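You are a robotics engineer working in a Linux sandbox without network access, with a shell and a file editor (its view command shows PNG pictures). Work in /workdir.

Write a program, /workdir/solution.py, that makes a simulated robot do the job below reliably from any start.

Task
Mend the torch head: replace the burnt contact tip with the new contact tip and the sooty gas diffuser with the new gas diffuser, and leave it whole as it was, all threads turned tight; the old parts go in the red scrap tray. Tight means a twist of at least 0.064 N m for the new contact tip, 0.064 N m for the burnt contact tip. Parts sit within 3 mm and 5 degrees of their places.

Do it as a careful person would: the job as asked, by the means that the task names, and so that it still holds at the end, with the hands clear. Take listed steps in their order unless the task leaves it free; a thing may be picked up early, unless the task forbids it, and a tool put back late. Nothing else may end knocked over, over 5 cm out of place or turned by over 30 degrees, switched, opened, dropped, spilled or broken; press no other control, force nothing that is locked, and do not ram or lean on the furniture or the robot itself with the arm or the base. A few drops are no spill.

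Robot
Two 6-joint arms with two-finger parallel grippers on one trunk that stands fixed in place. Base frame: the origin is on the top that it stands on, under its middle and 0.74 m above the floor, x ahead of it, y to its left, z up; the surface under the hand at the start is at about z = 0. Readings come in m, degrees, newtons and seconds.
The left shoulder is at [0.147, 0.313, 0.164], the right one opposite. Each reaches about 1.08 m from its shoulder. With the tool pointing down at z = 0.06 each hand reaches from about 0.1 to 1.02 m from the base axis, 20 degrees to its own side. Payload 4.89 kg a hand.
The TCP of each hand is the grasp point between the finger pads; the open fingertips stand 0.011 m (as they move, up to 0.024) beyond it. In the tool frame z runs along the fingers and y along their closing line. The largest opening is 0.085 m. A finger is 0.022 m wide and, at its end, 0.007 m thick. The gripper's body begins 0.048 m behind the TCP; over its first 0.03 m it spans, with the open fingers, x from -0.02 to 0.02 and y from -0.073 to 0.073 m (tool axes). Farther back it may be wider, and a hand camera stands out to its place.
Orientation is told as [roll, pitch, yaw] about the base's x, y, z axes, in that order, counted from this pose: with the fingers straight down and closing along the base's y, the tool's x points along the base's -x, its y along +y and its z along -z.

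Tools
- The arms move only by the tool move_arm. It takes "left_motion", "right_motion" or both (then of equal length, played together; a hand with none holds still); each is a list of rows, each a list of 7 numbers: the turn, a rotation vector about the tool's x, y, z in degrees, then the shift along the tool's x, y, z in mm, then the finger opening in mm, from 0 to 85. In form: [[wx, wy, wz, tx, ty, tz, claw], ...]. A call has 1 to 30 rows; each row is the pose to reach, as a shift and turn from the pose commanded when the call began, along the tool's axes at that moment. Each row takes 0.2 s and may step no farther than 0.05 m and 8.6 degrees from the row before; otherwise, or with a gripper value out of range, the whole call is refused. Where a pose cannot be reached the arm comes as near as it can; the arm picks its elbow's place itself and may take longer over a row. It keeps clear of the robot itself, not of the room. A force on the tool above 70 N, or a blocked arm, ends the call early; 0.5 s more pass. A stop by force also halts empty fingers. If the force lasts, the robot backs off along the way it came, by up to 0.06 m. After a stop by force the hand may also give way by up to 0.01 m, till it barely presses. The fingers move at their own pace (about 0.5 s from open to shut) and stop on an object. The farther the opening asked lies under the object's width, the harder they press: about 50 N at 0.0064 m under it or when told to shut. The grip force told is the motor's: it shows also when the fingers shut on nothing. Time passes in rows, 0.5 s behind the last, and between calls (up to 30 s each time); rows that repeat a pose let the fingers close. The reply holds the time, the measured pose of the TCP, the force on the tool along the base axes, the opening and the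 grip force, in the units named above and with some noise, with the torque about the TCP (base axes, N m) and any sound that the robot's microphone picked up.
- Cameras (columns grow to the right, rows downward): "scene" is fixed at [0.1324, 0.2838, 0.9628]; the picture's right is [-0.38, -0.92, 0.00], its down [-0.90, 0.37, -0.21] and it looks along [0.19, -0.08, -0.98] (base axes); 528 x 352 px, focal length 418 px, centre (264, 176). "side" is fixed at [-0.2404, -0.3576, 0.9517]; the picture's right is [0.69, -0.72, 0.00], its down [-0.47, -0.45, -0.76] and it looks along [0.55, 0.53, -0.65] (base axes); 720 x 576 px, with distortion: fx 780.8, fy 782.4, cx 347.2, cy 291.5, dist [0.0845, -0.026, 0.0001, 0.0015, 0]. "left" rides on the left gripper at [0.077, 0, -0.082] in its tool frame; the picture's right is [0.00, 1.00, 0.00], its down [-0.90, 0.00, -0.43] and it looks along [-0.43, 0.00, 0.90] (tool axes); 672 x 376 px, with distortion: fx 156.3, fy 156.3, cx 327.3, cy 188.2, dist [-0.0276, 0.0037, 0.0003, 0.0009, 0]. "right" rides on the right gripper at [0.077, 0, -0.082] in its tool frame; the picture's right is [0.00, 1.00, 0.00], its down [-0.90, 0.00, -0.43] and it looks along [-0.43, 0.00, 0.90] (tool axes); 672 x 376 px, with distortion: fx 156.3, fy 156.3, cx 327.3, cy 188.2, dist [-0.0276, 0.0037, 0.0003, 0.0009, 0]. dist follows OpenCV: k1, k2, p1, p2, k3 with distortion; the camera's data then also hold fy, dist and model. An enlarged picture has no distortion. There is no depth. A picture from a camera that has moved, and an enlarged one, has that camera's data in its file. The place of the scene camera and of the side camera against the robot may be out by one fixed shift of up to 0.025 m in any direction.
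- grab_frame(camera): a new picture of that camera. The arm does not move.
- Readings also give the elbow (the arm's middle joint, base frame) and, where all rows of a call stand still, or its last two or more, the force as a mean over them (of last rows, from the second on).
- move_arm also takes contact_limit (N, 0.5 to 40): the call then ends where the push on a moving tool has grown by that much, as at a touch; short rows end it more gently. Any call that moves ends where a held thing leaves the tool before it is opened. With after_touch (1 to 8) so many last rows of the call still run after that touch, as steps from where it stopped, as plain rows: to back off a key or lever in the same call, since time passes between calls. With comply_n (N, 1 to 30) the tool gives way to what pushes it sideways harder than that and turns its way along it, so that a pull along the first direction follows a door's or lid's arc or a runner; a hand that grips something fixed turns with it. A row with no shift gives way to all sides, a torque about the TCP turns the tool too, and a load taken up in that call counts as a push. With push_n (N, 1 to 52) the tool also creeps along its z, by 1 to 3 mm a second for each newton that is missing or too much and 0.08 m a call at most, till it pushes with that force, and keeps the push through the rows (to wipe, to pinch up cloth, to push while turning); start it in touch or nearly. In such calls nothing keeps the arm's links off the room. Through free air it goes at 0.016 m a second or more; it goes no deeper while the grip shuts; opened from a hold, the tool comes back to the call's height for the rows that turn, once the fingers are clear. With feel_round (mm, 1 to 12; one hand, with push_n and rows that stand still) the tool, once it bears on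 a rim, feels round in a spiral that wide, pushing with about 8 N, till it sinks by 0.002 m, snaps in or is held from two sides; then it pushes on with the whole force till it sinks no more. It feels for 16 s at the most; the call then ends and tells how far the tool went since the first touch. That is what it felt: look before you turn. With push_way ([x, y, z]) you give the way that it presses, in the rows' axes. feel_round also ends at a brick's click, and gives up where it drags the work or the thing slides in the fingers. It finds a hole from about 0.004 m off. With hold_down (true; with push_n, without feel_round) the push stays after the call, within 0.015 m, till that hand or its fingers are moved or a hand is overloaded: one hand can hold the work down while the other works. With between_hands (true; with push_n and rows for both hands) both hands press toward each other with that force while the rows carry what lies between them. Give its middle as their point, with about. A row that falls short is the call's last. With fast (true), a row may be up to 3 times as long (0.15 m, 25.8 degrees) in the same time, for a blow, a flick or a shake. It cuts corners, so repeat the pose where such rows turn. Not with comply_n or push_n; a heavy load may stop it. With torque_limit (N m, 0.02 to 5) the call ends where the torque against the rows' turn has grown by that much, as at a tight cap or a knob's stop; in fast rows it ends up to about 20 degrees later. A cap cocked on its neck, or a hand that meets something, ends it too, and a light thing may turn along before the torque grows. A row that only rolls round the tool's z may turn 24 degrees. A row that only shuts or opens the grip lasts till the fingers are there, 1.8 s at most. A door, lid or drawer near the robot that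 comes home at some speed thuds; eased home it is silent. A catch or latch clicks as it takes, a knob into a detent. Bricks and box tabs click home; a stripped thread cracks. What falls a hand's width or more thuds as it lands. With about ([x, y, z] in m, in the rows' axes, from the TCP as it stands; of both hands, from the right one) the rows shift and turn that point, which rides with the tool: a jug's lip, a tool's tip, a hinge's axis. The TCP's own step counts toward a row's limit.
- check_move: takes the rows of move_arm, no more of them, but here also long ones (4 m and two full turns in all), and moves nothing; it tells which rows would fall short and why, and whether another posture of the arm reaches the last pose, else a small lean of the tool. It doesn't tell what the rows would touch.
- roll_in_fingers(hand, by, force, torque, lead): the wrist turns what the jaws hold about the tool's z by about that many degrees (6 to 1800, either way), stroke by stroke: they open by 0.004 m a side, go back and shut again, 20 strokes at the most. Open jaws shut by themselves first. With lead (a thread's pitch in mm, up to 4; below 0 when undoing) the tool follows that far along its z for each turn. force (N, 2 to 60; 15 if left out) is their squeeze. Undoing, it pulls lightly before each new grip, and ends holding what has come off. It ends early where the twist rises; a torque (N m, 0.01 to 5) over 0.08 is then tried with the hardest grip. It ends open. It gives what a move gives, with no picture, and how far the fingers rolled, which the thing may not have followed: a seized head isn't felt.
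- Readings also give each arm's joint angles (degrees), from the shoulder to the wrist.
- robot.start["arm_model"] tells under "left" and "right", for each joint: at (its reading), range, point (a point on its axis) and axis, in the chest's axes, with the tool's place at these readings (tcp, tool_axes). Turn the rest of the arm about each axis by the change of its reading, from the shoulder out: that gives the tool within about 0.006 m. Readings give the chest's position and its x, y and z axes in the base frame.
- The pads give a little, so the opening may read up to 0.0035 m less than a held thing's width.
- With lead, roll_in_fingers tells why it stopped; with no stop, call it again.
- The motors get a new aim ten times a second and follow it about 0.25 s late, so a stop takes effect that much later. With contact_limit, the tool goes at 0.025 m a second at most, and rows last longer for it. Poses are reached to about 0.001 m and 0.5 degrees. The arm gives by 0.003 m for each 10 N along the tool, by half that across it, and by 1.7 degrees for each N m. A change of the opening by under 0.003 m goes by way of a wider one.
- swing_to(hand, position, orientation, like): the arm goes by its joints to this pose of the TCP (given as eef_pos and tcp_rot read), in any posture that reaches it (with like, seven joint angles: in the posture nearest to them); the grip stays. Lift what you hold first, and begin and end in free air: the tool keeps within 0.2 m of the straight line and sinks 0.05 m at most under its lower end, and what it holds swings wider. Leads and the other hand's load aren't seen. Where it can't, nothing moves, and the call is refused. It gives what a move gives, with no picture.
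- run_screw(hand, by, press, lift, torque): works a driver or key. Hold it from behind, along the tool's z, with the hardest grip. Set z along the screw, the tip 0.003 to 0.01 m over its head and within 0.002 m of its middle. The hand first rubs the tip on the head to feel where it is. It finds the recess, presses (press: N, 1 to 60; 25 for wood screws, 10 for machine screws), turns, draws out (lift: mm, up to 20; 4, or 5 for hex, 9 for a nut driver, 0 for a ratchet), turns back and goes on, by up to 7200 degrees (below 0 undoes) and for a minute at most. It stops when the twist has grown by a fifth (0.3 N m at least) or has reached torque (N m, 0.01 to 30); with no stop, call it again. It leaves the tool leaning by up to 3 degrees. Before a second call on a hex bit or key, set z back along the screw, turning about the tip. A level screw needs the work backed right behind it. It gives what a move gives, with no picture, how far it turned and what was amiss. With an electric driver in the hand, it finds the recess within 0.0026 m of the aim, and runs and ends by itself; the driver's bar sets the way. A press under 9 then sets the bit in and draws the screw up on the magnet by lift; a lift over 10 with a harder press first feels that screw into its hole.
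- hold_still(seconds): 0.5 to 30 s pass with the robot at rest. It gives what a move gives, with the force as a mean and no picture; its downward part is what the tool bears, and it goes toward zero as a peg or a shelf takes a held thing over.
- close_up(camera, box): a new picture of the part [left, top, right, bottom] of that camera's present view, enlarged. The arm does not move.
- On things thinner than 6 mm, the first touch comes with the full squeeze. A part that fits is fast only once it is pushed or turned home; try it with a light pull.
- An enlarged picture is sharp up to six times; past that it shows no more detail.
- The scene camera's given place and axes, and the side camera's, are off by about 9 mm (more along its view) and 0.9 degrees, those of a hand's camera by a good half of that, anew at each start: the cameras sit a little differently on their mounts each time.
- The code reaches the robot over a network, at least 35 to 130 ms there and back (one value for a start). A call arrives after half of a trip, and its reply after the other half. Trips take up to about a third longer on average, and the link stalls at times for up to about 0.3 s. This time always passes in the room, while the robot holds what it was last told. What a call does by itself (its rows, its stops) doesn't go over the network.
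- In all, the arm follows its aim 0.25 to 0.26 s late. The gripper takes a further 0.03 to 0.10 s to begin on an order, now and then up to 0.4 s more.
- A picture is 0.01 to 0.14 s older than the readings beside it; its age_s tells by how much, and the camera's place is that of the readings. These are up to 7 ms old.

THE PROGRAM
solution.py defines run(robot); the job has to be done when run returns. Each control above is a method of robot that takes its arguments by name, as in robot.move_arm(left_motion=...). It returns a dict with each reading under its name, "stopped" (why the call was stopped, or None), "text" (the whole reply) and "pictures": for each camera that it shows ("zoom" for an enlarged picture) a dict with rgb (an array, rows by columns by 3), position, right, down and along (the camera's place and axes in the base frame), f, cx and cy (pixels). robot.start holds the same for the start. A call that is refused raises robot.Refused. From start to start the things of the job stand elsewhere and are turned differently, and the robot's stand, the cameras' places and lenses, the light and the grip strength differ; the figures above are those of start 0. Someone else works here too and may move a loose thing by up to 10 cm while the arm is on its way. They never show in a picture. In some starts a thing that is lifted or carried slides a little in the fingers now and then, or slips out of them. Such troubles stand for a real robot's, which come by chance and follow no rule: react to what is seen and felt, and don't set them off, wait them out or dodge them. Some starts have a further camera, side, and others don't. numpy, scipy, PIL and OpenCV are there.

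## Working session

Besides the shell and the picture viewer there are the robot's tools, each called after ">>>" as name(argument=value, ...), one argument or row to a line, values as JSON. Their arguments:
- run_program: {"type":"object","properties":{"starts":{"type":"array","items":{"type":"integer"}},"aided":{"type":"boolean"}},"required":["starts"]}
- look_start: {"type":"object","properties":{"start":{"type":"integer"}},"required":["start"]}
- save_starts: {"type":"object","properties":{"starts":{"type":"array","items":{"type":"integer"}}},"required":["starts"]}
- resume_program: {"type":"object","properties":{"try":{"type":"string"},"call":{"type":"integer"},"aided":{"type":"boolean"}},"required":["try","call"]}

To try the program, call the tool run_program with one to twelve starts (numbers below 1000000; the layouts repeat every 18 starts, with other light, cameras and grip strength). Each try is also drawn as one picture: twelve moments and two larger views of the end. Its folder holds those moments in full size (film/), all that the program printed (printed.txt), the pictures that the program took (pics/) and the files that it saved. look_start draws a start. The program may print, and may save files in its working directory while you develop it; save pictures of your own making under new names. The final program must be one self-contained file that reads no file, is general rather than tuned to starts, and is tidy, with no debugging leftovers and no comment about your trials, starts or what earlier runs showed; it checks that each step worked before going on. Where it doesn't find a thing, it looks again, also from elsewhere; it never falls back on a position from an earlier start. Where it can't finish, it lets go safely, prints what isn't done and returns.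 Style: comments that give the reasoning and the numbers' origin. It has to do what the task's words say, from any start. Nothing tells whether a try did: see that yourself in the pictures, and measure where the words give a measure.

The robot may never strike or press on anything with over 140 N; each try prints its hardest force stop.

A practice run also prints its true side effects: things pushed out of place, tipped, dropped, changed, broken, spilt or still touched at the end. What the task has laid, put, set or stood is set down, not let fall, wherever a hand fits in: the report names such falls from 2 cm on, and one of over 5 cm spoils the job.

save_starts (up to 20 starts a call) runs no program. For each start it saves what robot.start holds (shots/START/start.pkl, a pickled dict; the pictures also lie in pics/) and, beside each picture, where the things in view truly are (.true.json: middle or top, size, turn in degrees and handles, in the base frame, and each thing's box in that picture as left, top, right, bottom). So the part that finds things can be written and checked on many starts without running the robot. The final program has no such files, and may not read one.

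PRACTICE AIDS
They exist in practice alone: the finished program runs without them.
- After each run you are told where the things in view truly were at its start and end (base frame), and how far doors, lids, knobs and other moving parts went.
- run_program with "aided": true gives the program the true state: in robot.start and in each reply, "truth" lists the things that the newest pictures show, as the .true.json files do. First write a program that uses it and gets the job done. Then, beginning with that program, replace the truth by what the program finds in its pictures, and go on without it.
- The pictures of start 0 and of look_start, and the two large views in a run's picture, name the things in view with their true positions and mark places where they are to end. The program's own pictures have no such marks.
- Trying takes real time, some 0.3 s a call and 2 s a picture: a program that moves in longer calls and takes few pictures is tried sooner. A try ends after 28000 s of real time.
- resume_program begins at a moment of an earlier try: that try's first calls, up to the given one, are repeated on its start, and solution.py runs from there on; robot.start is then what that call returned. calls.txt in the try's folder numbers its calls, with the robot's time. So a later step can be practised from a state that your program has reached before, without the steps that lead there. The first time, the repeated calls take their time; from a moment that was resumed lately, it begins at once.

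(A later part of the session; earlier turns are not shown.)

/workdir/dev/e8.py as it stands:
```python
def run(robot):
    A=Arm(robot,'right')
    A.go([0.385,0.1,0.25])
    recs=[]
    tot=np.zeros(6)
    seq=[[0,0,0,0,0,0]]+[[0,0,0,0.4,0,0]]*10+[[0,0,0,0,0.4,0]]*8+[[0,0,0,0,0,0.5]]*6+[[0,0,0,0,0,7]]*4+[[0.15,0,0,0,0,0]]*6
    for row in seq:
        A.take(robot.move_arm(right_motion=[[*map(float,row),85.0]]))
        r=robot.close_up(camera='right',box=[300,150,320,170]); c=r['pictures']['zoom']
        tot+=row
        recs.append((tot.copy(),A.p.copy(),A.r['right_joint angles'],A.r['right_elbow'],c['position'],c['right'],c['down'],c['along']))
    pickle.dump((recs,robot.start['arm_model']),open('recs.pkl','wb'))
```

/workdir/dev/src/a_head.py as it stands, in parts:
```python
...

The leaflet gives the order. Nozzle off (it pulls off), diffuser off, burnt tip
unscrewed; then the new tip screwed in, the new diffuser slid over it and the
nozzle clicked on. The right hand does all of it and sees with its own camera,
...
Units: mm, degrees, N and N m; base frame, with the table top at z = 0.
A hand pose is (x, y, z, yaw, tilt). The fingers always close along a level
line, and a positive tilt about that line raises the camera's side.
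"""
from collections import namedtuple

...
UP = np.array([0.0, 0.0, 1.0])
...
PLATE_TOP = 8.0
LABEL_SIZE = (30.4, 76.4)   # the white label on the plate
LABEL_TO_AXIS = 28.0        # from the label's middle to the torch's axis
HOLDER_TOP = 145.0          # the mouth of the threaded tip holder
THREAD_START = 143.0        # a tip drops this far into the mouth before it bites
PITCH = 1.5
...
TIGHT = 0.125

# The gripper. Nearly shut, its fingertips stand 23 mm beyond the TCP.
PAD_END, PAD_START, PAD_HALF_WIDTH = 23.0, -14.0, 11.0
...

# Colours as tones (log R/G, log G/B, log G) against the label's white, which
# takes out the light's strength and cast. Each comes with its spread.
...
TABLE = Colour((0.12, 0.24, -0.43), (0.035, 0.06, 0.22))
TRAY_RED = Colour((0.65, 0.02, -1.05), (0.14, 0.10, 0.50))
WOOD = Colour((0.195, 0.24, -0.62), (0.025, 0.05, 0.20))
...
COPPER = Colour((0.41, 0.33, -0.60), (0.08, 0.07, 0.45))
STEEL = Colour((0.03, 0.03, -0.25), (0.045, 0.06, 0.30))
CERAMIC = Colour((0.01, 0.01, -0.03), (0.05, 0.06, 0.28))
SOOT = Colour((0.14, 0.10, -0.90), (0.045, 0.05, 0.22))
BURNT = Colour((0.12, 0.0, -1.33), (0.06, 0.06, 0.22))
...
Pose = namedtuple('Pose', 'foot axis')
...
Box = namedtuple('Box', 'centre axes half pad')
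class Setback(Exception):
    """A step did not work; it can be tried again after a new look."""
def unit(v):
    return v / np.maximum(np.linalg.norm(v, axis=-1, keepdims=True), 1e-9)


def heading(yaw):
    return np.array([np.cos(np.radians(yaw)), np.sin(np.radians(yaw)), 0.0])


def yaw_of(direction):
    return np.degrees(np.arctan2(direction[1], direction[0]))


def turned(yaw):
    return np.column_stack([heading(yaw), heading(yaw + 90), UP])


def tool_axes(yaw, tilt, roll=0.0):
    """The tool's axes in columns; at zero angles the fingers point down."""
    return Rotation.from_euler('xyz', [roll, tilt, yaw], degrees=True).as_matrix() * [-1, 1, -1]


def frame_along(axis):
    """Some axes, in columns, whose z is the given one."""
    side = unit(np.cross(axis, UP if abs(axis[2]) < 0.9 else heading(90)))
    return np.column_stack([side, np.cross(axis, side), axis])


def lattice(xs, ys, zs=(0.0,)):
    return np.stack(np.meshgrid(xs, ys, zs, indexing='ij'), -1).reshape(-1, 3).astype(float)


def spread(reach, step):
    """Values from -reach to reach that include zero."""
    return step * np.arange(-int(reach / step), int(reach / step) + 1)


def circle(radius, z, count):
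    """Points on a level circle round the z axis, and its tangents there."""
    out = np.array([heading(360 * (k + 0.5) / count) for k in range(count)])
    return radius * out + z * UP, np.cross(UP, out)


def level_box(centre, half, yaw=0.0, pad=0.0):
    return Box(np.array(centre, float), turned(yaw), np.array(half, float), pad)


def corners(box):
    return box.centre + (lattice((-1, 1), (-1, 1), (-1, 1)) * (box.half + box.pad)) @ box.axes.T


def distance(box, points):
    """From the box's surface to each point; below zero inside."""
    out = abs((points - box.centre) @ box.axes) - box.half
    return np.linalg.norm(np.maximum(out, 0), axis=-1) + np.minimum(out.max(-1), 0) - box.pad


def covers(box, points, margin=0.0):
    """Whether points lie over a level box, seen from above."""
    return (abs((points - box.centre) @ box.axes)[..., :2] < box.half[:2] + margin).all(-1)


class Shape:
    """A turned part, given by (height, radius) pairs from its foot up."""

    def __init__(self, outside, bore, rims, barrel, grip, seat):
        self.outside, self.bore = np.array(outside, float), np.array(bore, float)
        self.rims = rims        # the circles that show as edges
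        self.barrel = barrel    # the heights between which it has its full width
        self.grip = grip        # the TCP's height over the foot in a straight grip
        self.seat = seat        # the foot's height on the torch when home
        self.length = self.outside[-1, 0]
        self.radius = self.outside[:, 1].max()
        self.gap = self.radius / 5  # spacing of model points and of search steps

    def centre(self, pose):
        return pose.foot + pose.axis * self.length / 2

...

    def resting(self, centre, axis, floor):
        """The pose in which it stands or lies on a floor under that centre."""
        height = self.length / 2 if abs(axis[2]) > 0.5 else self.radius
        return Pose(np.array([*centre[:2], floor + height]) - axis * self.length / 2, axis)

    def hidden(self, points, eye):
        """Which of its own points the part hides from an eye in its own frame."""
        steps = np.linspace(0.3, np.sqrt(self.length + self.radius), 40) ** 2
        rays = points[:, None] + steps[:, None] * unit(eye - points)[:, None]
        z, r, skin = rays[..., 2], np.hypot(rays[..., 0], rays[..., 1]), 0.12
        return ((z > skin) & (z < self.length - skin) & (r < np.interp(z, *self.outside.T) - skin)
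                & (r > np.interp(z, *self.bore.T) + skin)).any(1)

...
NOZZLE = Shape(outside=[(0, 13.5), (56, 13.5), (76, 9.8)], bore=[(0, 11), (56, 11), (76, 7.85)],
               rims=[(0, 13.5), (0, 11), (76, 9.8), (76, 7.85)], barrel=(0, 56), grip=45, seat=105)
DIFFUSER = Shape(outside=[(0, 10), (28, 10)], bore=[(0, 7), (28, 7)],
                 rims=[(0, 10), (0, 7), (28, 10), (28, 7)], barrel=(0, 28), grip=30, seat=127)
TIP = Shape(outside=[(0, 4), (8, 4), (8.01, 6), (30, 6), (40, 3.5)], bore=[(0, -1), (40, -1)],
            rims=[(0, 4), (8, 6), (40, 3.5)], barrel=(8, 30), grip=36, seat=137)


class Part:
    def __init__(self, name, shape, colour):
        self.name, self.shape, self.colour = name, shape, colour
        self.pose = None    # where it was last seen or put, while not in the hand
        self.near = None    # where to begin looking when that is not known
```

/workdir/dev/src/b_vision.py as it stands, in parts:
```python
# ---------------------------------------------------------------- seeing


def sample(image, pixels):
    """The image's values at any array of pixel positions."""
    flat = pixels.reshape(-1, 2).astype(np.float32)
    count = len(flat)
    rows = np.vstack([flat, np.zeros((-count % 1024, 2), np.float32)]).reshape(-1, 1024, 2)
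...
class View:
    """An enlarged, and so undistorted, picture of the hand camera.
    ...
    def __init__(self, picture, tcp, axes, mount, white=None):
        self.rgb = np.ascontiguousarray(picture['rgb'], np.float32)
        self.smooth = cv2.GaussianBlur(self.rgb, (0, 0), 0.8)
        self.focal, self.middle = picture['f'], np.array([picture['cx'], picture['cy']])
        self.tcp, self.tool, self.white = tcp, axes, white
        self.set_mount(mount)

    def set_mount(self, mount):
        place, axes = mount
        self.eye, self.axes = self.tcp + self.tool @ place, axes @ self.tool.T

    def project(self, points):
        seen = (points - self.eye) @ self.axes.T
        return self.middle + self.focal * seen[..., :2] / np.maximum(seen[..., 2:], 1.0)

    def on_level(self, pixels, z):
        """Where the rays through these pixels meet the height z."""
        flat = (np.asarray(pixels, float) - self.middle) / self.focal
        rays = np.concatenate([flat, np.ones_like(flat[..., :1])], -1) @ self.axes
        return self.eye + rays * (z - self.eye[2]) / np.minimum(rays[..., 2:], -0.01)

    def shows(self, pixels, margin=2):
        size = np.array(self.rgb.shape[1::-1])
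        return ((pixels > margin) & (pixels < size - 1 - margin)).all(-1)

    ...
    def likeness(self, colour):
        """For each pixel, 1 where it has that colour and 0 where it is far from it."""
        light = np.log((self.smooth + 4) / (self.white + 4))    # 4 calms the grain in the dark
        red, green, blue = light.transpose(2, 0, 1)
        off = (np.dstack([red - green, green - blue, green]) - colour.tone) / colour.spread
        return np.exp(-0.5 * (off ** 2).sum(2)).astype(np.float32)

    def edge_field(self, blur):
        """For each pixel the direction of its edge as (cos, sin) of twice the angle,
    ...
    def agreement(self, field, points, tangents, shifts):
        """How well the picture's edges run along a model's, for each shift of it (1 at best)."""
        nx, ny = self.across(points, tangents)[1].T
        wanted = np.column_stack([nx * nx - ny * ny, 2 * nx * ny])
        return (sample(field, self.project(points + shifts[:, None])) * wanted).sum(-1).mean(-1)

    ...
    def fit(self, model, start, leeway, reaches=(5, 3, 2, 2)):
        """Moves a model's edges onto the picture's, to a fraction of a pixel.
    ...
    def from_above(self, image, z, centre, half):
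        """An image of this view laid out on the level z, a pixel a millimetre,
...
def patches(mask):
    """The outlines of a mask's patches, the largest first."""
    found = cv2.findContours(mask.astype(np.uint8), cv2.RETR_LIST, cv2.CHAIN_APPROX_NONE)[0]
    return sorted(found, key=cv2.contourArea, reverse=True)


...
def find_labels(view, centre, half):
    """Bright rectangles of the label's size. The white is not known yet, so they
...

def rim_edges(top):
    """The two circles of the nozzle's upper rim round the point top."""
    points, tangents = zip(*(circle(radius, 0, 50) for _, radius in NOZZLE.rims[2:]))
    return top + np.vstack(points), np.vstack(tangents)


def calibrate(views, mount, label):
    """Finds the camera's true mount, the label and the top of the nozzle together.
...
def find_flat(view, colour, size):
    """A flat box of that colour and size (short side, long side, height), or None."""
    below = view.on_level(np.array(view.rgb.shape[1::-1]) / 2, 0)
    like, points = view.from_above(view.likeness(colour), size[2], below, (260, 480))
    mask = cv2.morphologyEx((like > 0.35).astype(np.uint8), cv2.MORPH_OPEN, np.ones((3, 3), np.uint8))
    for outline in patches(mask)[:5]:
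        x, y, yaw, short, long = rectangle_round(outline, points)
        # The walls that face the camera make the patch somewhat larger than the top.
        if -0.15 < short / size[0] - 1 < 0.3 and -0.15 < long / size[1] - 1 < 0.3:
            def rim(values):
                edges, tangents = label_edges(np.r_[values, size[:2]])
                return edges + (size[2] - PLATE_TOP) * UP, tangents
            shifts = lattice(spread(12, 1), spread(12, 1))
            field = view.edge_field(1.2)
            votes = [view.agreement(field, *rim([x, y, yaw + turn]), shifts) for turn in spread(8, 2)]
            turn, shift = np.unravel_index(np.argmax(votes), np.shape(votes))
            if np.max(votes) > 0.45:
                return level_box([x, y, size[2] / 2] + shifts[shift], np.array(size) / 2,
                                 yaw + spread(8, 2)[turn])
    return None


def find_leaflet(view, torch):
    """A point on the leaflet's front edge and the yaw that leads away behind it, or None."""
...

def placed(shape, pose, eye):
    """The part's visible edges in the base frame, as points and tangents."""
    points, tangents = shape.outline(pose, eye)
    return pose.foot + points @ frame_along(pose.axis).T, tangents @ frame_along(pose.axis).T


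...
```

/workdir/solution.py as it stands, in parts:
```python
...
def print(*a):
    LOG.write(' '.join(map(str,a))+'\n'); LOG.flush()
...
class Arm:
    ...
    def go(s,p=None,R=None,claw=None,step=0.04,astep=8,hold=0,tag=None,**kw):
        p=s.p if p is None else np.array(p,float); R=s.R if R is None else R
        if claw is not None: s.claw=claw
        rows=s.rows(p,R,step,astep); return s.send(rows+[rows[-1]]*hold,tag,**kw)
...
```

View /tmp/v/a.png

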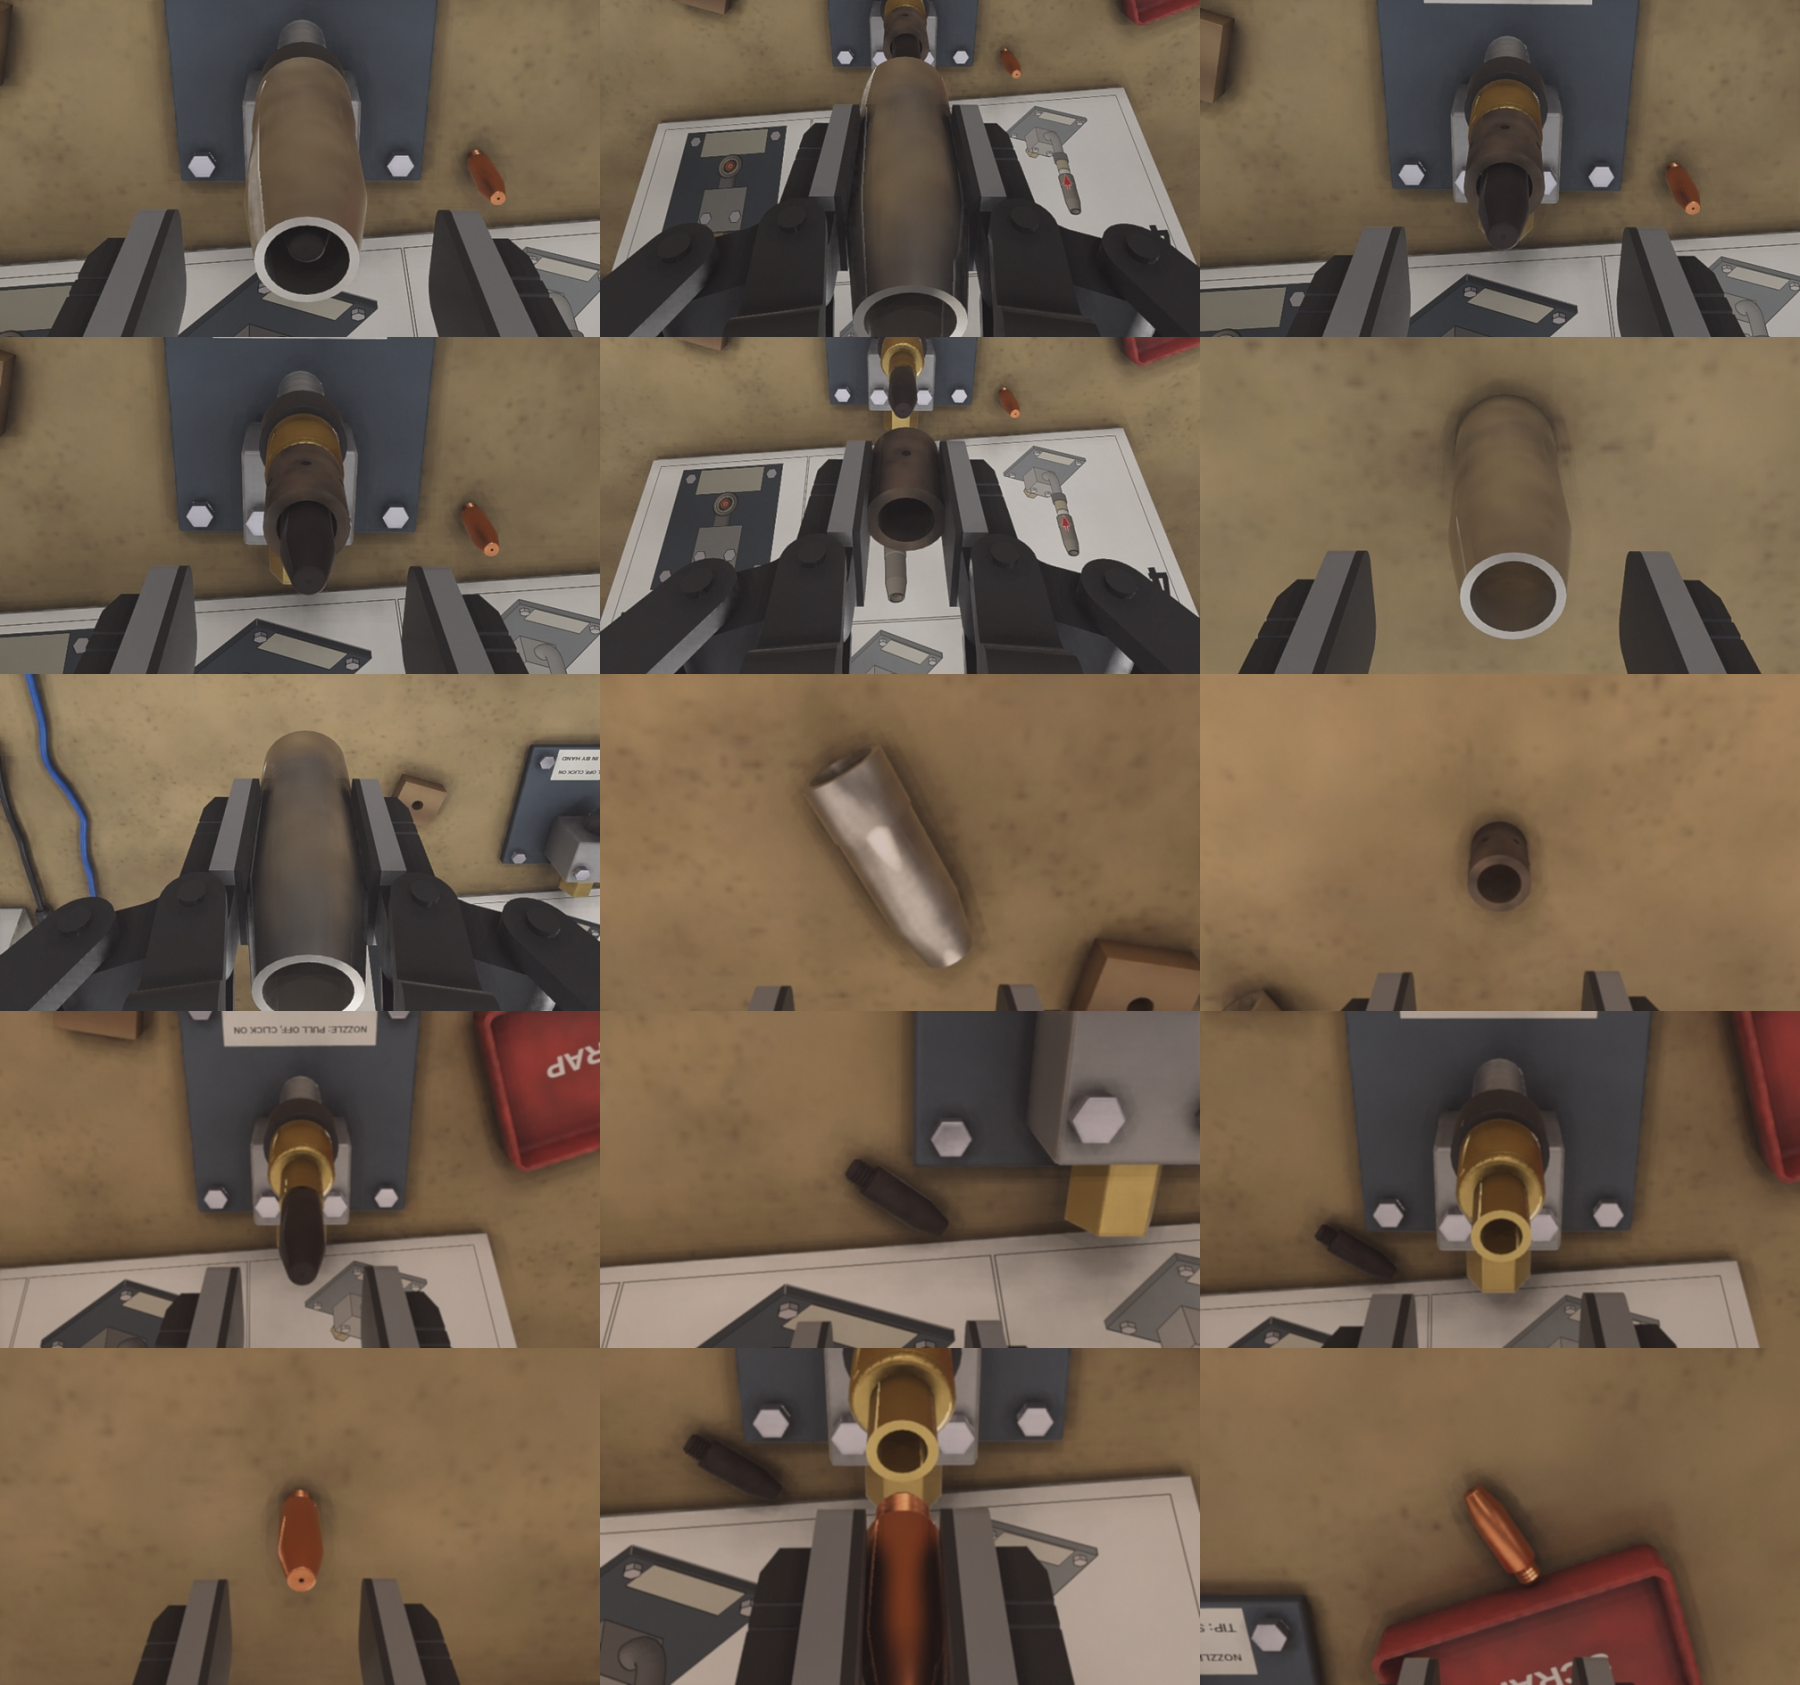

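```bash
cd /workdir/dev/src && python3 - <<'EOF'
s=open('a_head.py').read()
s=s.replace('''A hand pose is (x, y, z, yaw, tilt). The fingers always close along a level
line, and a positive tilt about that line raises the camera's side.
''','''A hand pose is (x, y, z, yaw, tilt). The hand's own frame sits at the TCP and
lines up with the base frame at zero angles: the fingers point along -z and
close along y, and the camera is on the -x side, which a positive tilt raises.
''')
a=s.index('# The gripper. Nearly shut'); b=s.index('# Colours as tones')
s=s[:a]+'''# The gripper. Its linkage pushes the fingertips out as they shut, to 24 mm
# beyond the TCP at the most; the pads are 22 mm wide.
FINGERTIP, PAD_HALF_WIDTH = 23.5, 11.0
MAX_OPENING = 85.0
SQUEEZE = 10.0              # aiming this far under a part's width gives the full grip
PLAY = 14.0                 # open fingers stand this much wider than the part
TILT_RANGE = (-38.0, 62.0)  # beyond these the camera or the palm nears the table

'''+s[b:]
a=s.index('def tool_axes'); b=s.index('def frame_along')
s=s[:a]+'''def hand_axes(yaw, tilt, roll=0.0):
    return Rotation.from_euler('xyz', [roll, tilt, yaw], degrees=True).as_matrix()


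def wrapped(angle):
    return (angle + 180) % 360 - 180


'''+s[b:]
s=s.replace('''class Shape:
    """A turned part, given by (height, radius) pairs from its foot up."""

    def __init__(self, outside, bore, rims, barrel, grip, seat):
        self.outside, self.bore = np.array(outside, float), np.array(bore, float)
        self.rims = rims        # the circles that show as edges
        self.barrel = barrel    # the heights between which it has its full width
''','''class Shape:
    """A turned part, given by (height, radius) pairs from its foot up."""

    def __init__(self, outside, bore, rims, waist, grip, seat):
        self.outside, self.bore = np.array(outside, float), np.array(bore, float)
        self.rims = rims        # the circles that show as edges
        self.waist = waist      # the middle of the stretch that has the full width
''')
a=s.index('    def resting(self'); b=s.index('    def hidden(')
s=s[:a]+'''    def posed(self, values):
        """The pose given by the x, y, z of its centre and its axis' yaw and lean."""
        axis = hand_axes(*values[3:]) @ UP
        return Pose(values[:3] - axis * self.length / 2, axis)

    def half_height(self, axis):
        """The height of its centre over the floor as it stands or lies."""
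        return self.length / 2 if abs(axis[2]) > 0.5 else self.radius

    def surface(self, pose):
        rings = [circle(np.interp(z, *self.outside.T), z, 8)[0] for z in np.linspace(0, self.length, 6)]
        return pose.foot + np.vstack(rings) @ frame_along(pose.axis).T

'''+s[b:]
s=s.replace('barrel=(0, 56)','waist=28').replace('barrel=(0, 28)','waist=14').replace('barrel=(8, 30)','waist=19')
a=s.index('class Part:')
s=s[:a]+'''class Part:
    def __init__(self, name, shape, colour, scrap=False):
        self.name, self.shape, self.colour, self.scrap = name, shape, colour, scrap
        self.pose = None    # where it was last seen or put; None if lost or in the hand
        self.missed = []    # the (yaw, tilt) of grips on it that came to nothing


'''
open('a_head.py','w').write(s)

s=open('b_vision.py').read()
s=s.replace('''        self.tcp, self.tool, self.white = tcp, axes, white
        self.set_mount(mount)

    def set_mount(self, mount):
        place, axes = mount
        self.eye, self.axes = self.tcp + self.tool @ place, axes @ self.tool.T
''','''        self.tcp, self.hand, self.white = tcp, axes, white
        self.set_mount(mount)

    def set_mount(self, mount):
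        place, axes = mount
        self.eye, self.axes = self.tcp + self.hand @ place, axes @ self.hand.T
''')
s=s.replace('''def rim_edges(top):''','''def white_of(view, label):
    """The label's white; its print covers less than a quarter of it."""
    inside = [*label[:2], PLATE_TOP] + lattice(spread(12, 1), spread(34, 1)) @ turned(label[2]).T
    return np.percentile(sample(view.smooth, view.project(inside)), 75, axis=0)


def rim_edges(top):''')
a=s.index('def placed(')
s=s[:a]+'''def likely_places(view, part, masks):
    """Points on the table, the likeliest first, where a patch has the part's colour
    and about its size. masks are boxes round things that are known to be others."""
    like, radius = view.likeness(part.colour), part.shape.radius
    for box in masks:
        outline = np.clip(view.project(corners(box)), -5000, 5000).astype(np.int32)
        cv2.fillConvexPoly(like, cv2.convexHull(outline), 0)
    table = np.zeros_like(like)
    for outline in patches(view.likeness(TABLE) > 0.4)[:1]:
        cv2.fillConvexPoly(table, cv2.convexHull(outline), 1)
    like, points = view.from_above(like * table, radius, view.aim(), (260, 480))
    votes = cv2.GaussianBlur(like, (0, 0), 0.6 * radius) - cv2.GaussianBlur(like, (0, 0), 2.5 * radius)
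    peaks = (votes == cv2.dilate(votes, np.ones((41, 41)))) & (votes > 0.04)
    return points[peaks][np.argsort(-votes[peaks])]


def best_match(view, part, trials, leeway):
    """Searches the picture for a part by its outline and its colour.

    A trial is (centres, yaw, lean): places to try with one direction of the
    axis. The best few are fitted finely, within the leeway of these five values.
    """
    shape = part.shape
    scale = view.scale(trials[0][0][0])
    field, like = view.edge_field(max(1.0, 0.4 * shape.gap * scale)), view.likeness(part.colour)

    def edges(pose):
        points, tangents = shape.outline(pose, view.eye)
        return pose.foot + points @ frame_along(pose.axis).T, tangents @ frame_along(pose.axis).T

    def colour(pose, shifts):
        face = pose.foot + shape.face(pose, view.eye) @ frame_along(pose.axis).T
        return sample(like, view.project(face + shifts[:, None])).mean(-1)

    def rough(centres, yaw, lean):
        middle = centres.mean(0)
        pose, shifts = shape.posed(np.r_[middle, yaw, lean]), centres - middle
        votes = view.agreement(field, *edges(pose), shifts) + 0.5 * colour(pose, shifts)
        return votes.max(), np.r_[centres[votes.argmax()], yaw, lean]

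    def fine(start):
        first = shape.posed(start)
        points, tangents = edges(first)

        def model(values):
            pose = shape.posed(values)
            swing = Rotation.from_rotvec(np.cross(first.axis, pose.axis)).as_matrix()
            return pose.foot + (points - first.foot) @ swing.T, tangents @ swing.T
        values, met = view.fit(model, start, leeway, (max(3, 0.8 * shape.gap * scale), 3, 2, 2))
        return Match(shape.posed(values), met, colour(shape.posed(values), np.zeros((1, 3)))[0])

    starts = sorted((rough(*trial) for trial in trials), key=lambda trial: -trial[0])[:5]
    return max((fine(start) for _, start in starts), key=lambda match: match.met + 0.5 * match.likeness)


def match_resting(view, part, near, floor_under):
    """The part standing on either end or lying any way round, close to the line of sight to near."""
    shape, trials = part.shape, []
    offsets = spread(12 + shape.length / 4, 0.7 * shape.gap)
    for yaw, lean in [(0, 0), (0, 180)] + [(yaw, 90) for yaw in range(0, 360, 10)]:
        height = shape.half_height(hand_axes(yaw, lean) @ UP)
        centres = view.on_level(view.project(near), floor_under(near) + height) + lattice(offsets, offsets)
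        centres[:, 2] = floor_under(centres) + height
        trials.append((centres, yaw, lean))
    return best_match(view, part, trials, (10, 10, 0.3, 10, 0.5))


def match_on_torch(view, part, torch):
    """The part upright on the torch's axis, home or at any height over that."""
    shape = part.shape
    heights = shape.length / 2 + np.arange(shape.seat - 2, HOLDER_TOP + 12, 0.5)
    return best_match(view, part, [(torch + lattice(spread(1, 0.5), spread(1, 0.5), heights), 0, 0)],
                      (0.2, 0.2, 5, 0.1, 0.5))


def match_in_hand(view, part, expected):
    """The part between the fingers, in a view in the hand's frame. The pads
    centre it, so it can only have slid along them or pivoted between them."""
    shape = part.shape
    lean = np.degrees(np.arctan2(expected.axis[0], expected.axis[2]))
    centres = shape.centre(expected) + lattice(spread(8, 0.7), [0], spread(16, 0.7))
    trials = [(centres, 0, lean + pivot) for pivot in spread(30, 3)]
    return best_match(view, part, trials, (5, 0.3, 5, 0.1, 5))


'''
s=s.replace('''    def shows(self, pixels''','''    def aim(self):
        """The point of the table in the middle of the picture."""
        return self.on_level(np.array(self.rgb.shape[1::-1]) / 2, 0)

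    def shows(self, pixels''')
s=s.replace('''    below = view.on_level(np.array(view.rgb.shape[1::-1]) / 2, 0)
    like, points = view.from_above(view.likeness(colour), size[2], below, (260, 480))''','''    like, points = view.from_above(view.likeness(colour), size[2], view.aim(), (260, 480))''')
s=s.replace('''# ---------------------------------------------------------------- seeing

''','''# ---------------------------------------------------------------- seeing

# A pose fitted to a picture, the share of the outline's points that met an
# edge there, and the likeness of the colour.
Match = namedtuple('Match', 'pose met likeness')

''')
open('b_vision.py','w').write(s)
EOF
cat > c_bench.py <<'EOF'
# ---------------------------------------------------------------- planning


def block_of_points(xs, ys, zs, spacing):
    return lattice(*(np.linspace(low, high, int((high - low) / spacing) + 2) for low, high in (xs, ys, zs)))


@lru_cache
def hand_model(opening):
    """The fingers and the rest of the hand as (points in the hand's frame, padding).
    The sizes are the robot's data, filled in from pictures of the hand."""
    inner, wide = opening / 2, (-PAD_HALF_WIDTH, PAD_HALF_WIDTH)
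    finger = np.vstack([block_of_points(wide, (inner, inner + 8), (-FINGERTIP, -10), 5),
                        block_of_points(wide, (inner, inner + 20), (-9, 15), 8)])
    links = np.vstack([block_of_points((-16, 16), (inner, inner + 37), (18, 48), 12),
                       block_of_points((-17, 17), (0, 70), (51, 78), 12)])
    palm = np.vstack([circle(38, z, 18)[0] for z in range(81, 170, 14)])
    camera = block_of_points((-97, -45), (-20, 20), (62, 102), 13)
    socket = block_of_points((35, 52), (-15, 15), (95, 160), 15)
    return [(np.vstack([finger, finger * [1, -1, 1]]), 0.0),
            (np.vstack([links, links * [1, -1, 1], palm, camera, socket]), 3.0)]


def transformed(pose, axes, shift):
    return Pose(axes @ pose.foot + shift, axes @ pose.axis)


def held_pose(part, tcp, axes):
    """The part's pose in the hand's frame once the fingers have shut on it there."""
    shape = part.shape
    pose = transformed(part.pose, axes.T, -axes.T @ tcp)
    axis = unit(pose.axis * ([0, 1, 0] if abs(pose.axis[1]) > 0.5 else [1, 0, 1]))
    if shape is DIFFUSER and axis[2] < 0:   # both its ends are alike
        axis = -axis
    return Pose(shape.centre(pose) * [1, 0, 1] - axis * shape.length / 2, axis)


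def width_of(shape, held):
    return shape.length if abs(held.axis[1]) > 0.5 else 2 * shape.radius


def opening_for(shape, held):
    return min(width_of(shape, held) + PLAY, MAX_OPENING)


def ways_to_rest(held):
    """The tilts of the hand at which the part can be put down, each with the quarter
    turns that it then still lacks to stand on its foot; the fewest first."""
    if abs(held.axis[1]) > 0.5:
        return [(0.0, 1)]
    upright = -np.degrees(np.arctan2(held.axis[0], held.axis[2]))
    ways = [(wrapped(upright - 90 * turns), abs(turns)) for turns in (0, 1, -1, 2)]
    return [way for way in ways if TILT_RANGE[0] <= way[0] <= TILT_RANGE[1]]


def is_straight(shape, held):
    """Whether the part can go on the torch as it is held. The tip is turned about
    the hand's axis, so it must lie on it; for the others the hand can make up."""
    aside, lean = (1.0, 2.0) if shape is TIP else (6.0, 5.0)
    return (held.axis[2] > np.cos(np.radians(lean)) and abs(held.foot[0]) < aside
            and -3 < -held.foot[2] - shape.grip < 9)


def pose_to_put(held, centre, shape, yaw, tilt):
    """The hand pose that brings the centre of the held part to that point."""
    return np.r_[centre - hand_axes(yaw, tilt) @ shape.centre(held), yaw, tilt]


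class Bench:
    """What stands on the table, and which poses of the hand keep clear of it."""

    def __init__(self, start, parts):
        self.parts = parts
        self.torch = self.tray = self.block = self.leaflet = self.plate = None
        self.mount, self.bright, self.bare = [], [], np.zeros((0, 3))
        self.arm_base, other_base = (1000 * np.array(start['arm_model'][side]['point'][0]) * [1, 1, 0]
                                     for side in ('right', 'left'))
        # The trunk's foot and pole, and the left arm up to its shoulder.
        self.robot = [level_box((0, 0, 20), (0, 0, 20), pad=62), level_box((0, 0, 500), (0, 0, 500), pad=40),
                      level_box(other_base + 80 * UP, (0, 0, 80), pad=85)]

    def set_torch(self, torch, yaw):
        """Lays out the torch's mount from its axis; x leads away from the label."""
        def box(centre, half, pad=0.0):
            return level_box(torch + turned(yaw) @ centre, half, yaw, pad)
        self.torch, self.plate = torch, box((19, 0, 4), (64, 60, 4))
        bolts = [box((x, y, 7), (0, 0, 0), 7) for x in (-34, 72) for y in (-49, 49)]
        clamp = box((47, 0, 29), (23, 23, 29))
        self.mount = [self.plate, clamp, *bolts,
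                      box((82, 0, 31), (12, 11, 11)),       # the brass inlet
                      box((12, 0, 40), (6, 0, 12), 10),     # the bend of the neck
                      box((0, 0, 80), (0, 0, 35), 13.5),    # the neck, its ring and the collar
                      box((0, 0, 130), (0, 0, 10), 6.5)]    # the tip holder
        self.bright = [clamp, *bolts, box((-LABEL_TO_AXIS, 0, PLATE_TOP), (*np.divide(LABEL_SIZE, 2), 0), 2)]

    def note(self, view):
        """Updates the tray, the block, the leaflet and the bare table from a wide view."""
        self.tray = find_flat(view, TRAY_RED, (90, 110, 22)) or self.tray
        self.block = find_flat(view, WOOD, (40, 40, 14)) or self.block
        front = find_leaflet(view, self.torch)
        if front:
            # 420 mm wide and 300 long, it leans back by 27 degrees; 24 is on the safe side.
            axes = hand_axes(front[1], 24)
            self.leaflet = Box(front[0] + axes @ [40, 0, 130], axes, np.array([40, 240, 170]), 0.0)
        like, points = view.from_above(view.likeness(TABLE), 0, self.torch, (260, 340))
        bare = cv2.erode((cv2.medianBlur(like, 5) > 0.05).astype(np.uint8), np.ones((61, 61)), borderValue=0)
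        self.bare = np.vstack([self.bare, points[::20, ::20][bare[::20, ::20] > 0]])
        self.bare = np.unique(self.bare, axis=0)

    def masks(self):
        """The known things that have colours like those of the parts."""
        return self.bright + ([self.leaflet] if self.leaflet else [])

    def on_torch(self, part):
        return part.pose is not None and part.pose.foot[2] > NOZZLE.seat - 5

    def in_tray(self, part):
        return (part.pose is not None and self.tray is not None
                and covers(self.tray, part.shape.centre(part.pose), -5))

    def floor_under(self, points):
        floor = np.zeros(np.shape(points)[:-1])
        for box, top in ((self.plate, PLATE_TOP), (self.tray, 4.0), (self.block, 14.0)):
            if box is not None:
                floor = np.where(covers(box, points), top, floor)
        return floor

    def solids(self, without=None):
        """Everything but the table and one part, as boxes."""
        solids = self.robot + self.mount + [box for box in (self.block, self.leaflet) if box]
        if self.tray:   # its floor is 4 mm thick and its walls 5
            centre, axes, half, _ = self.tray
            solids.append(Box(centre * [1, 1, 0], axes, np.array([*half[:2], 4]), 0.0))
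            for side in np.vstack([np.eye(3)[:2], -np.eye(3)[:2]]):
                solids.append(Box(centre + axes @ (side * (half - 2.5)), axes, np.where(side, 2.5, half), 0.0))
        return solids + [part.shape.box(part.pose) for part in self.parts if part.pose and part is not without]

    def bearing(self, wrist):
        """The yaw of the right arm's plane, which passes 134 mm beside the wrist.
        The hand turns 175 degrees to either side of it."""
        out = (wrist - self.arm_base)[:2]
        return yaw_of(out) - np.degrees(np.arcsin(min(1.0, 134 / np.linalg.norm(out))))

    def yaws(self, point, first=0.0, step=15):
        """The yaws, in steps from the first, that the wrist allows over that point."""
        middle = self.bearing(point)
        yaws = middle + wrapped(first + np.arange(0, 360, step) - middle)
        return yaws[abs(yaws - middle) < 168]

    def gaps(self, pose, opening, load, solids):
        """How far the fingers, the hand, the wrist and the load (rows) stay from the
        solids (columns); a last column holds their heights over the table."""
        axes = hand_axes(*pose[3:])
        # By the arm's model the wrist's joints lie 242 mm behind the TCP, 100 mm
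        # on from there and 127 mm to the side. A tilt can bring them low.
        wrist = pose[:3] + 242 * axes[:, 2]
        side = heading(self.bearing(wrist) - 90)
        bend = wrist + 100 * unit(np.cross(side, axes[:, 2]))
        joints = np.array([wrist - 55 * axes[:, 2], wrist, (wrist + bend) / 2, bend,
                           bend + 64 * side, bend + 127 * side])
        groups = [(pose[:3] + points @ axes.T, pad) for points, pad in hand_model(round(opening)) + load]
        return np.array([[distance(box, points).min() - pad for box in solids] + [points[:, 2].min() - pad]
                         for points, pad in groups + [(joints, 62.0)]])

    def route(self, start, goal, opening, load):
        """The straight way from start to a pose over the goal, raised where it would
        come within 15 mm of something. It also passes over the height of the tallest
        loose part, since someone may have moved that."""
        def clear(pose):
            gaps = self.gaps(pose, opening, load, solids)
            return gaps[:, len(self.robot):].min() > 15 and gaps[:, -1].min() > NOZZLE.length + 8
        solids, change = self.solids(), goal - start
        count = int(max(np.linalg.norm(change[:3]) / 25, np.linalg.norm(change[3:]) / 7)) + 2
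        poses = np.linspace(start, goal, count)
        for pose in poses:
            while not clear(pose):
                pose[2] += 8
        heights = poses[:, 2]   # one hump, with no dips between two things
        poses[:, 2] = np.minimum(np.maximum.accumulate(heights), np.maximum.accumulate(heights[::-1])[::-1])
        return poses

    def ranked(self, options, solids):
        """Of options (cost, pose, opening, load), the poses that touch nothing, the best
        first. Nearness to each solid adds to the cost: 4 at 5 mm, 0.3 at 20 mm. That
        is dear to work out, so it is only done for those that may still come first."""
        queue = [(option[0], index, False) for index, option in enumerate(options)]
        heapq.heapify(queue)
        while queue:
            cost, index, rated = heapq.heappop(queue)
            if rated:
                yield options[index][1]
                continue
            gaps = self.gaps(*options[index][1:], solids)
            if gaps.min() > 0.5:
                nearness = np.exp(-gaps[:, :-1].min(0) / 6).sum() + np.exp(-gaps[1, -1] / 6)
                heapq.heappush(queue, (cost + 10 * nearness, index, True))

    def grips(self, part):
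        """Poses in which to grip a loose part, the best first.

        A part that is to be mounted has to end up straight in the fingers. A lying
        one is taken with the hand tilted one way and stood up with it tilted the
        other way; each such putting down and gripping anew costs 4.
        """
        shape, (foot, axis) = part.shape, part.pose
        centre, standing = shape.centre(part.pose), abs(axis[2]) > 0.5
        floor = centre[2] - shape.half_height(axis)
        options = []
        for yaw in self.yaws(centre) if standing else self.yaws(centre, yaw_of(axis), 90):
            endwise = abs(heading(yaw + 90) @ axis) > 0.5
            pinch = centre if endwise else foot + shape.waist * axis
            for tilt, aside in product((0, 15, -15, 32, -32, 55), (0, 6, -6)):
                # The fingertips' lower corner ends as low as in the straight grip, or
                # just clear of the floor if the part lies.
                low = floor + (shape.grip - FINGERTIP if standing else 1.5)
                tips = np.array([*pinch[:2], low + PAD_HALF_WIDTH * abs(np.sin(np.radians(tilt)))])
                axes = hand_axes(yaw, tilt)
                tcp = tips + aside * heading(yaw) + FINGERTIP * axes[:, 2]
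                held = held_pose(part, tcp, axes)
                cost = abs(yaw) / 200 + abs(tilt) / 50 + abs(aside) / 8 + 2 * endwise
                cost += 3 * sum(abs(yaw - old[0]) < 40 and abs(tilt - old[1]) < 10 for old in part.missed)
                if not part.scrap and not is_straight(shape, held):
                    cost += 4 * (1 + ways_to_rest(held)[0][1])
                options.append((cost, np.r_[tcp, yaw, tilt], opening_for(shape, held), []))
        return self.ranked(options, self.solids(without=part))

    def free_spots(self, near):
        """Bare spots with room round them for any later grip, each with a cost."""
        room = np.min([distance(box, self.bare + 20 * UP) for box in self.solids()], 0)
        costs = np.maximum(110 - room, 0) / 10 + np.linalg.norm((self.bare - near)[:, :2], axis=1) / 100
        return [(costs[k], self.bare[k]) for k in np.argsort(costs)[:25] if room[k] > 35]

    def tray_spots(self):
        spots = self.tray.centre + lattice(spread(12, 12), spread(24, 12)) @ self.tray.axes.T
        return [(0.0, spot * [1, 1, 0]) for spot in spots]

    def puts(self, part, held, spots):
        """Poses that hold the part 2 mm over one of the spots, the best first."""
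        shape, options = part.shape, []
        load = [(shape.surface(held), 0.0)]
        for (cost, spot), (tilt, turns) in product(spots, ways_to_rest(held)):
            for yaw in self.yaws(spot, step=30):
                axis = hand_axes(yaw, tilt) @ held.axis
                centre = spot + (self.floor_under(spot) + shape.half_height(axis) + 2) * UP
                total = cost + abs(yaw) / 200 + abs(tilt) / 50
                if not part.scrap:
                    # To stand a lying part up, the hand leans over its top: turn that away from the torch.
                    total += 4 * turns + 2 * (1 + axis @ unit(self.torch - spot))
                options.append((total, pose_to_put(held, centre, shape, yaw, tilt), opening_for(shape, held), load))
        return self.ranked(options, self.solids())


EOF
cat > d_arm.py <<'EOF'
# ---------------------------------------------------------------- moving


class Arm:
    """One arm, moved by poses in the base frame."""

    def __init__(self, robot, side):
        self.robot, self.side = robot, side
        self.width = None   # that of the part in the fingers
        self.read(robot.start)
        self.claw = min(self.opening, MAX_OPENING)

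    def read(self, reply):
        def reading(name):
            return np.array(reply[f'{self.side}_{name}'], float)
        roll, tilt, yaw = reading('tcp_rot')
        joints = reading('joint angles')
        rough = joints[0] - joints[-1]  # the joints tell which turn of the wrist the yaw is on
        self.pose = np.r_[1000 * reading('eef_pos'), rough + wrapped(yaw - rough), tilt]
        self.tcp, self.axes = self.pose[:3], hand_axes(yaw, tilt, roll)
        self.opening, self.twist = 1000 * float(reading('opening')), reading('torque')[2]
        # A held part reads up to 3.5 mm under its width; empty fingers go 10 mm under it.
        if self.width and ('left the tool' in (reply['stopped'] or '') or self.opening < self.width - 4.5):
            self.width = None
            raise Setback('the part has slipped out of the fingers')

    def rows(self, poses):
        """The rows for these poses. The tool's x and z are the hand's, reversed."""
        rows, turn = [], np.zeros(3)
        for pose in poses:
            short = Rotation.from_matrix(self.axes.T @ hand_axes(*pose[3:])).as_rotvec(degrees=True)
            turn = min(short, short - 360 * unit(short), key=lambda way: np.linalg.norm(way - turn))
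            row = np.r_[turn, self.axes.T @ (pose[:3] - self.tcp)] * [-1, 1, -1, -1, 1, -1]
            rows.append([*row.tolist(), self.claw])
        return rows

    def send(self, rows, **options):
        """Plays the rows. Returns whether a limit among the options ended them."""
        try:
            reply = self.robot.move_arm(**{self.side + '_motion': rows}, **options)
        except self.robot.Refused as why:
            raise Setback(f'a move was refused: {why}')
        self.read(reply)
        if reply['stopped'] and not options:
            raise Setback(reply['stopped'])
        return bool(reply['stopped'])

    def rest(self, seconds=0.5):
        self.read(self.robot.hold_still(seconds=seconds))

    def can_follow(self, poses):
        some = [poses[k] for k in np.unique(np.linspace(0, len(poses) - 1, 12).astype(int))]
        return 'every row is in reach' in self.robot.check_move(**{self.side + '_motion': self.rows(some)})['text']

    def follow(self, waypoints, step=40.0, **options):
        """Goes through the waypoints, step mm and 7 degrees a row at the most."""
        poses = [self.pose]
        for goal in waypoints:
            change = goal - poses[-1]
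            count = int(max(np.linalg.norm(change[:3]) / step, np.linalg.norm(change[3:]) / 7.01)) + 1
            poses.extend(np.linspace(poses[-1], goal, count + 1)[1:])
        for first in range(1, len(poses), 20):
            piece = poses[first:first + 20]
            if self.send(self.rows(piece), **options):
                return True
            if np.linalg.norm(self.tcp - piece[-1][:3]) > 10:
                raise Setback('the arm fell short of its aim')
        return False

    def at_height(self, z):
        return np.r_[self.tcp[:2], z, self.pose[3:]]

    def settle(self, goal):
        """A long move ends a millimetre or two off; a few corrections leave a third of one."""
        for _ in range(6):
            off = goal - self.pose
            if np.hypot(*off[:2]) < 0.3 and abs(off[2]) < 0.7 and abs(off[3:]).max() < 0.6:
                break
            self.follow([self.pose + 0.8 * off])

    def lower(self, z, step, force=4.0):
        """Goes straight down to z. Returns whether it touched something first."""
        return self.follow([self.at_height(z)], step, contact_limit=force)

    def stay(self, count, **options):
        return self.send([[0, 0, 0, 0, 0, 0, self.claw]] * count, **options)

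    def feel_round(self):
        """Bears lightly on a rim and feels round for the hole."""
        self.stay(3, push_n=6, feel_round=2)

    def roll(self, degrees, rate, lead=0.0, **options):
        """Turns the hand about its own axis, clockwise from above, rate degrees a row,
        and goes down by lead mm a turn."""
        turns = np.linspace(0, degrees, int(np.ceil(abs(degrees) / rate)) + 1)[1:].tolist()
        return self.send([[0, 0, turn, 0, 0, lead * turn / 360, self.claw] for turn in turns], **options)

    def comes_up(self, pull):
        """Aims that many mm higher, which pulls with 3 N for each, and tells whether
        the part came along. If it held, the pull is taken off again."""
        before = self.tcp[2]
        self.send([[0, 0, 0, 0, 0, -min(k, pull), self.claw] for k in range(1, pull + 3)])
        if self.tcp[2] - before > pull / 2:
            return True
        self.send([[0, 0, 0, 0, 0, pull, self.claw]])
        return False

    def open(self, opening):
        self.width, self.claw = None, float(opening)
        self.stay(2)

    def grip(self, width):
        self.claw = float(max(width - SQUEEZE, 0))
        self.stay(4)
        if not width - 3.5 < self.opening < width + 2:
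            raise Setback(f'the fingers shut to {self.opening:.1f} mm on a part of {width:.0f} mm')
        self.width = width


def park(arm, base):
    """Swings the left arm round its base to behind it: its shoulder and hand would
    stand in the right hand's way over the tray. 420 mm high it clears all on the table."""
    out = arm.tcp - base
    first, radius = yaw_of(out), np.hypot(*out[:2])
    poses = []
    for share in np.linspace(0, 1, 21)[1:]:
        turn = share * (142 - first)
        place = base + np.interp(share, (0, 0.33, 0.75, 1), (radius, 400, 400, 500)) * heading(first + turn)
        poses.append(np.array([*place[:2], arm.tcp[2] + share * (420 - arm.tcp[2]), arm.pose[3] + turn, 0]))
    arm.follow(poses, 45)


class Camera:
    """The hand camera of an arm."""

    def __init__(self, arm):
        picture = arm.robot.start['pictures'][arm.side]
        self.arm, self.white = arm, None
        self.size = np.array(picture['rgb'].shape[1::-1])
        self.focal, self.middle = picture['f'], np.array([picture['cx'], picture['cy']])
        self.mount = (arm.axes.T @ (1000 * np.array(picture['position']) - arm.tcp),
                      np.array([picture[axis] for axis in ('right', 'down', 'along')]) @ arm.axes)

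    def look(self, point, zoom, own_frame=False):
        """An enlarged view round a point of the base frame or of the hand's own."""
        arm = self.arm
        arm.rest()
        tcp, axes = (np.zeros(3), np.eye(3)) if own_frame else (arm.tcp, arm.axes)
        seen = self.mount[1] @ (axes.T @ (point - tcp) - self.mount[0])
        half = self.size / (2 * zoom)
        middle = np.clip(self.middle + self.focal * seen[:2] / max(seen[2], 1), half, self.size - half)
        box = np.round(np.r_[middle - half, middle + half]).astype(int).tolist()
        picture = arm.robot.close_up(camera=arm.side, box=box)['pictures']['zoom']
        return View(picture, tcp, axes, self.mount, self.white)

    def look_ahead(self):
        """The widest view without the fingers in it: its middle lies straight under the camera."""
        return self.look(self.arm.tcp + self.arm.axes @ (self.mount[0] - 400 * UP), 2)


EOF
cat > e_job.py <<'EOF'
# ---------------------------------------------------------------- the job

# Hand poses from which to look over the table. The first shows all that the arm
# works on; the others look behind the torch and further out.
LOOKOUTS = [(330, 120, 380, 0, 0), (440, -40, 340, 0, 0), (440, 290, 340, 0, 0),
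            (300, 100, 380, 180, 0), (330, -60, 380, 90, 0), (330, 260, 380, -90, 0)]
STROKE = 240.0  # one turn of the wrist: 30 rows of 8 degrees, well inside its 350
TRIES = 8


def is_seen(match):
    return match.met > 0.5 and match.likeness > 0.15


class Job:
    def __init__(self, robot):
        self.robot = robot
        self.arm = Arm(robot, 'right')
        self.camera = Camera(self.arm)
        self.nozzle = Part('nozzle', NOZZLE, STEEL)
        self.old_diffuser = Part('sooty diffuser', DIFFUSER, SOOT, scrap=True)
        self.old_tip = Part('burnt tip', TIP, BURNT, scrap=True)
        self.new_diffuser = Part('new diffuser', DIFFUSER, CERAMIC)
        self.new_tip = Part('new tip', TIP, COPPER)
        self.bench = Bench(robot.start, [self.nozzle, self.old_diffuser, self.old_tip,
                                         self.new_diffuser, self.new_tip])
        self.part = self.held = None    # what is in the fingers, and its pose in the hand's frame

    # -- getting about

    def route(self, goal):
        load = [(self.part.shape.surface(self.held), 0.0)] if self.part else []
        return self.bench.route(self.arm.pose, np.array(goal, float), self.arm.opening, load)

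    def travel(self, goal):
        """Goes to the goal, or as far down towards it as is clear of everything."""
        self.arm.follow(self.route(goal), 26 if self.part else 45)

    def first_in_reach(self, poses):
        for pose in islice(poses, 40):
            if self.arm.can_follow([*self.route(pose), pose]):
                return pose
        raise Setback('the hand finds no room there')

    def come_down(self, goal):
        """From over the goal to the goal, gently, lining up on the last 25 mm."""
        for z, step in ((goal[2] + 25, 5), (goal[2], 2.5)):
            self.arm.settle(np.r_[goal[:2], self.arm.tcp[2], goal[3:]])
            if z < self.arm.tcp[2] and self.arm.lower(z, step) and self.arm.tcp[2] > z + 1.5:
                raise Setback('the hand met something on its way down')

    def rise(self):
        """Straight up until all is clear; slowly at first, while still close to things."""
        top = self.route(self.arm.pose)[0]
        self.arm.follow([self.arm.at_height(min(self.arm.tcp[2] + 10, top[2]))], 2.5)
        self.arm.follow([top], 6)

    def look_over(self, point, yaw, ahead=0.0):
        """Brings the camera over a point, from the side nearest that yaw on which
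        nothing stands in the line of sight. ahead shifts the hand out of the picture."""
        def poses():
            for turn in sorted(self.bench.yaws(point, yaw, 45), key=lambda other: abs(other - yaw)):
                pose = self.route(np.r_[point + ahead * heading(turn) + 70 * UP, turn, 0])[-1]
                sight = np.linspace(point, pose[:3] + turned(turn) @ self.camera.mount[0], 30)[4:]
                if min(distance(box, sight).min() for box in self.bench.mount) > 8:
                    yield pose
        self.travel(self.first_in_reach(poses()))

    # -- finding things

    def clear_the_way(self):
        park(Arm(self.robot, 'left'), self.bench.robot[-1].centre * [1, 1, 0])

    def measure_torch(self):
        """Finds the torch by its label, then measures it and the camera's mount."""
        for lookout in LOOKOUTS:
            self.travel(lookout)
            view = self.camera.look_ahead()
            labels = find_labels(view, view.aim(), (260, 400))
            if labels:
                break
        else:
            raise Setback('the torch is not in view')
        label = labels[0]
        self.set_torch(np.r_[label[:2], 0] + LABEL_TO_AXIS * heading(label[2]), label[2])
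        views = []
        for shift, yaw in (((0, -70, 290), 0), ((0, 0, 232), 80), ((0, 0, 232), -80), ((0, 0, 232), 0)):
            self.travel(np.r_[self.bench.torch + turned(label[2]) @ shift, label[2] + yaw, 0])
            views.append(self.camera.look(self.bench.torch + 120 * UP, 3))
        self.camera.mount, label, top = calibrate(views, self.camera.mount, label)
        self.camera.white = np.max([white_of(view, label) for view in views], 0)
        self.set_torch(top * [1, 1, 0], label[2])

    def set_torch(self, torch, yaw):
        self.bench.set_torch(torch, yaw)
        for part in (self.nozzle, self.old_diffuser, self.old_tip):
            part.pose = Pose(torch + part.shape.seat * UP, UP)

    def survey(self, parts):
        """Looks over the table, from one place after another, until the tray and these
        parts are found. What looks like a part from afar is enlarged to make sure."""
        for lookout in LOOKOUTS:
            self.travel(lookout)
            view = self.camera.look_ahead()
            self.bench.note(view)
            for part in parts:
                for place in likely_places(view, part, self.bench.masks())[:4]:
                    if part.pose is None:
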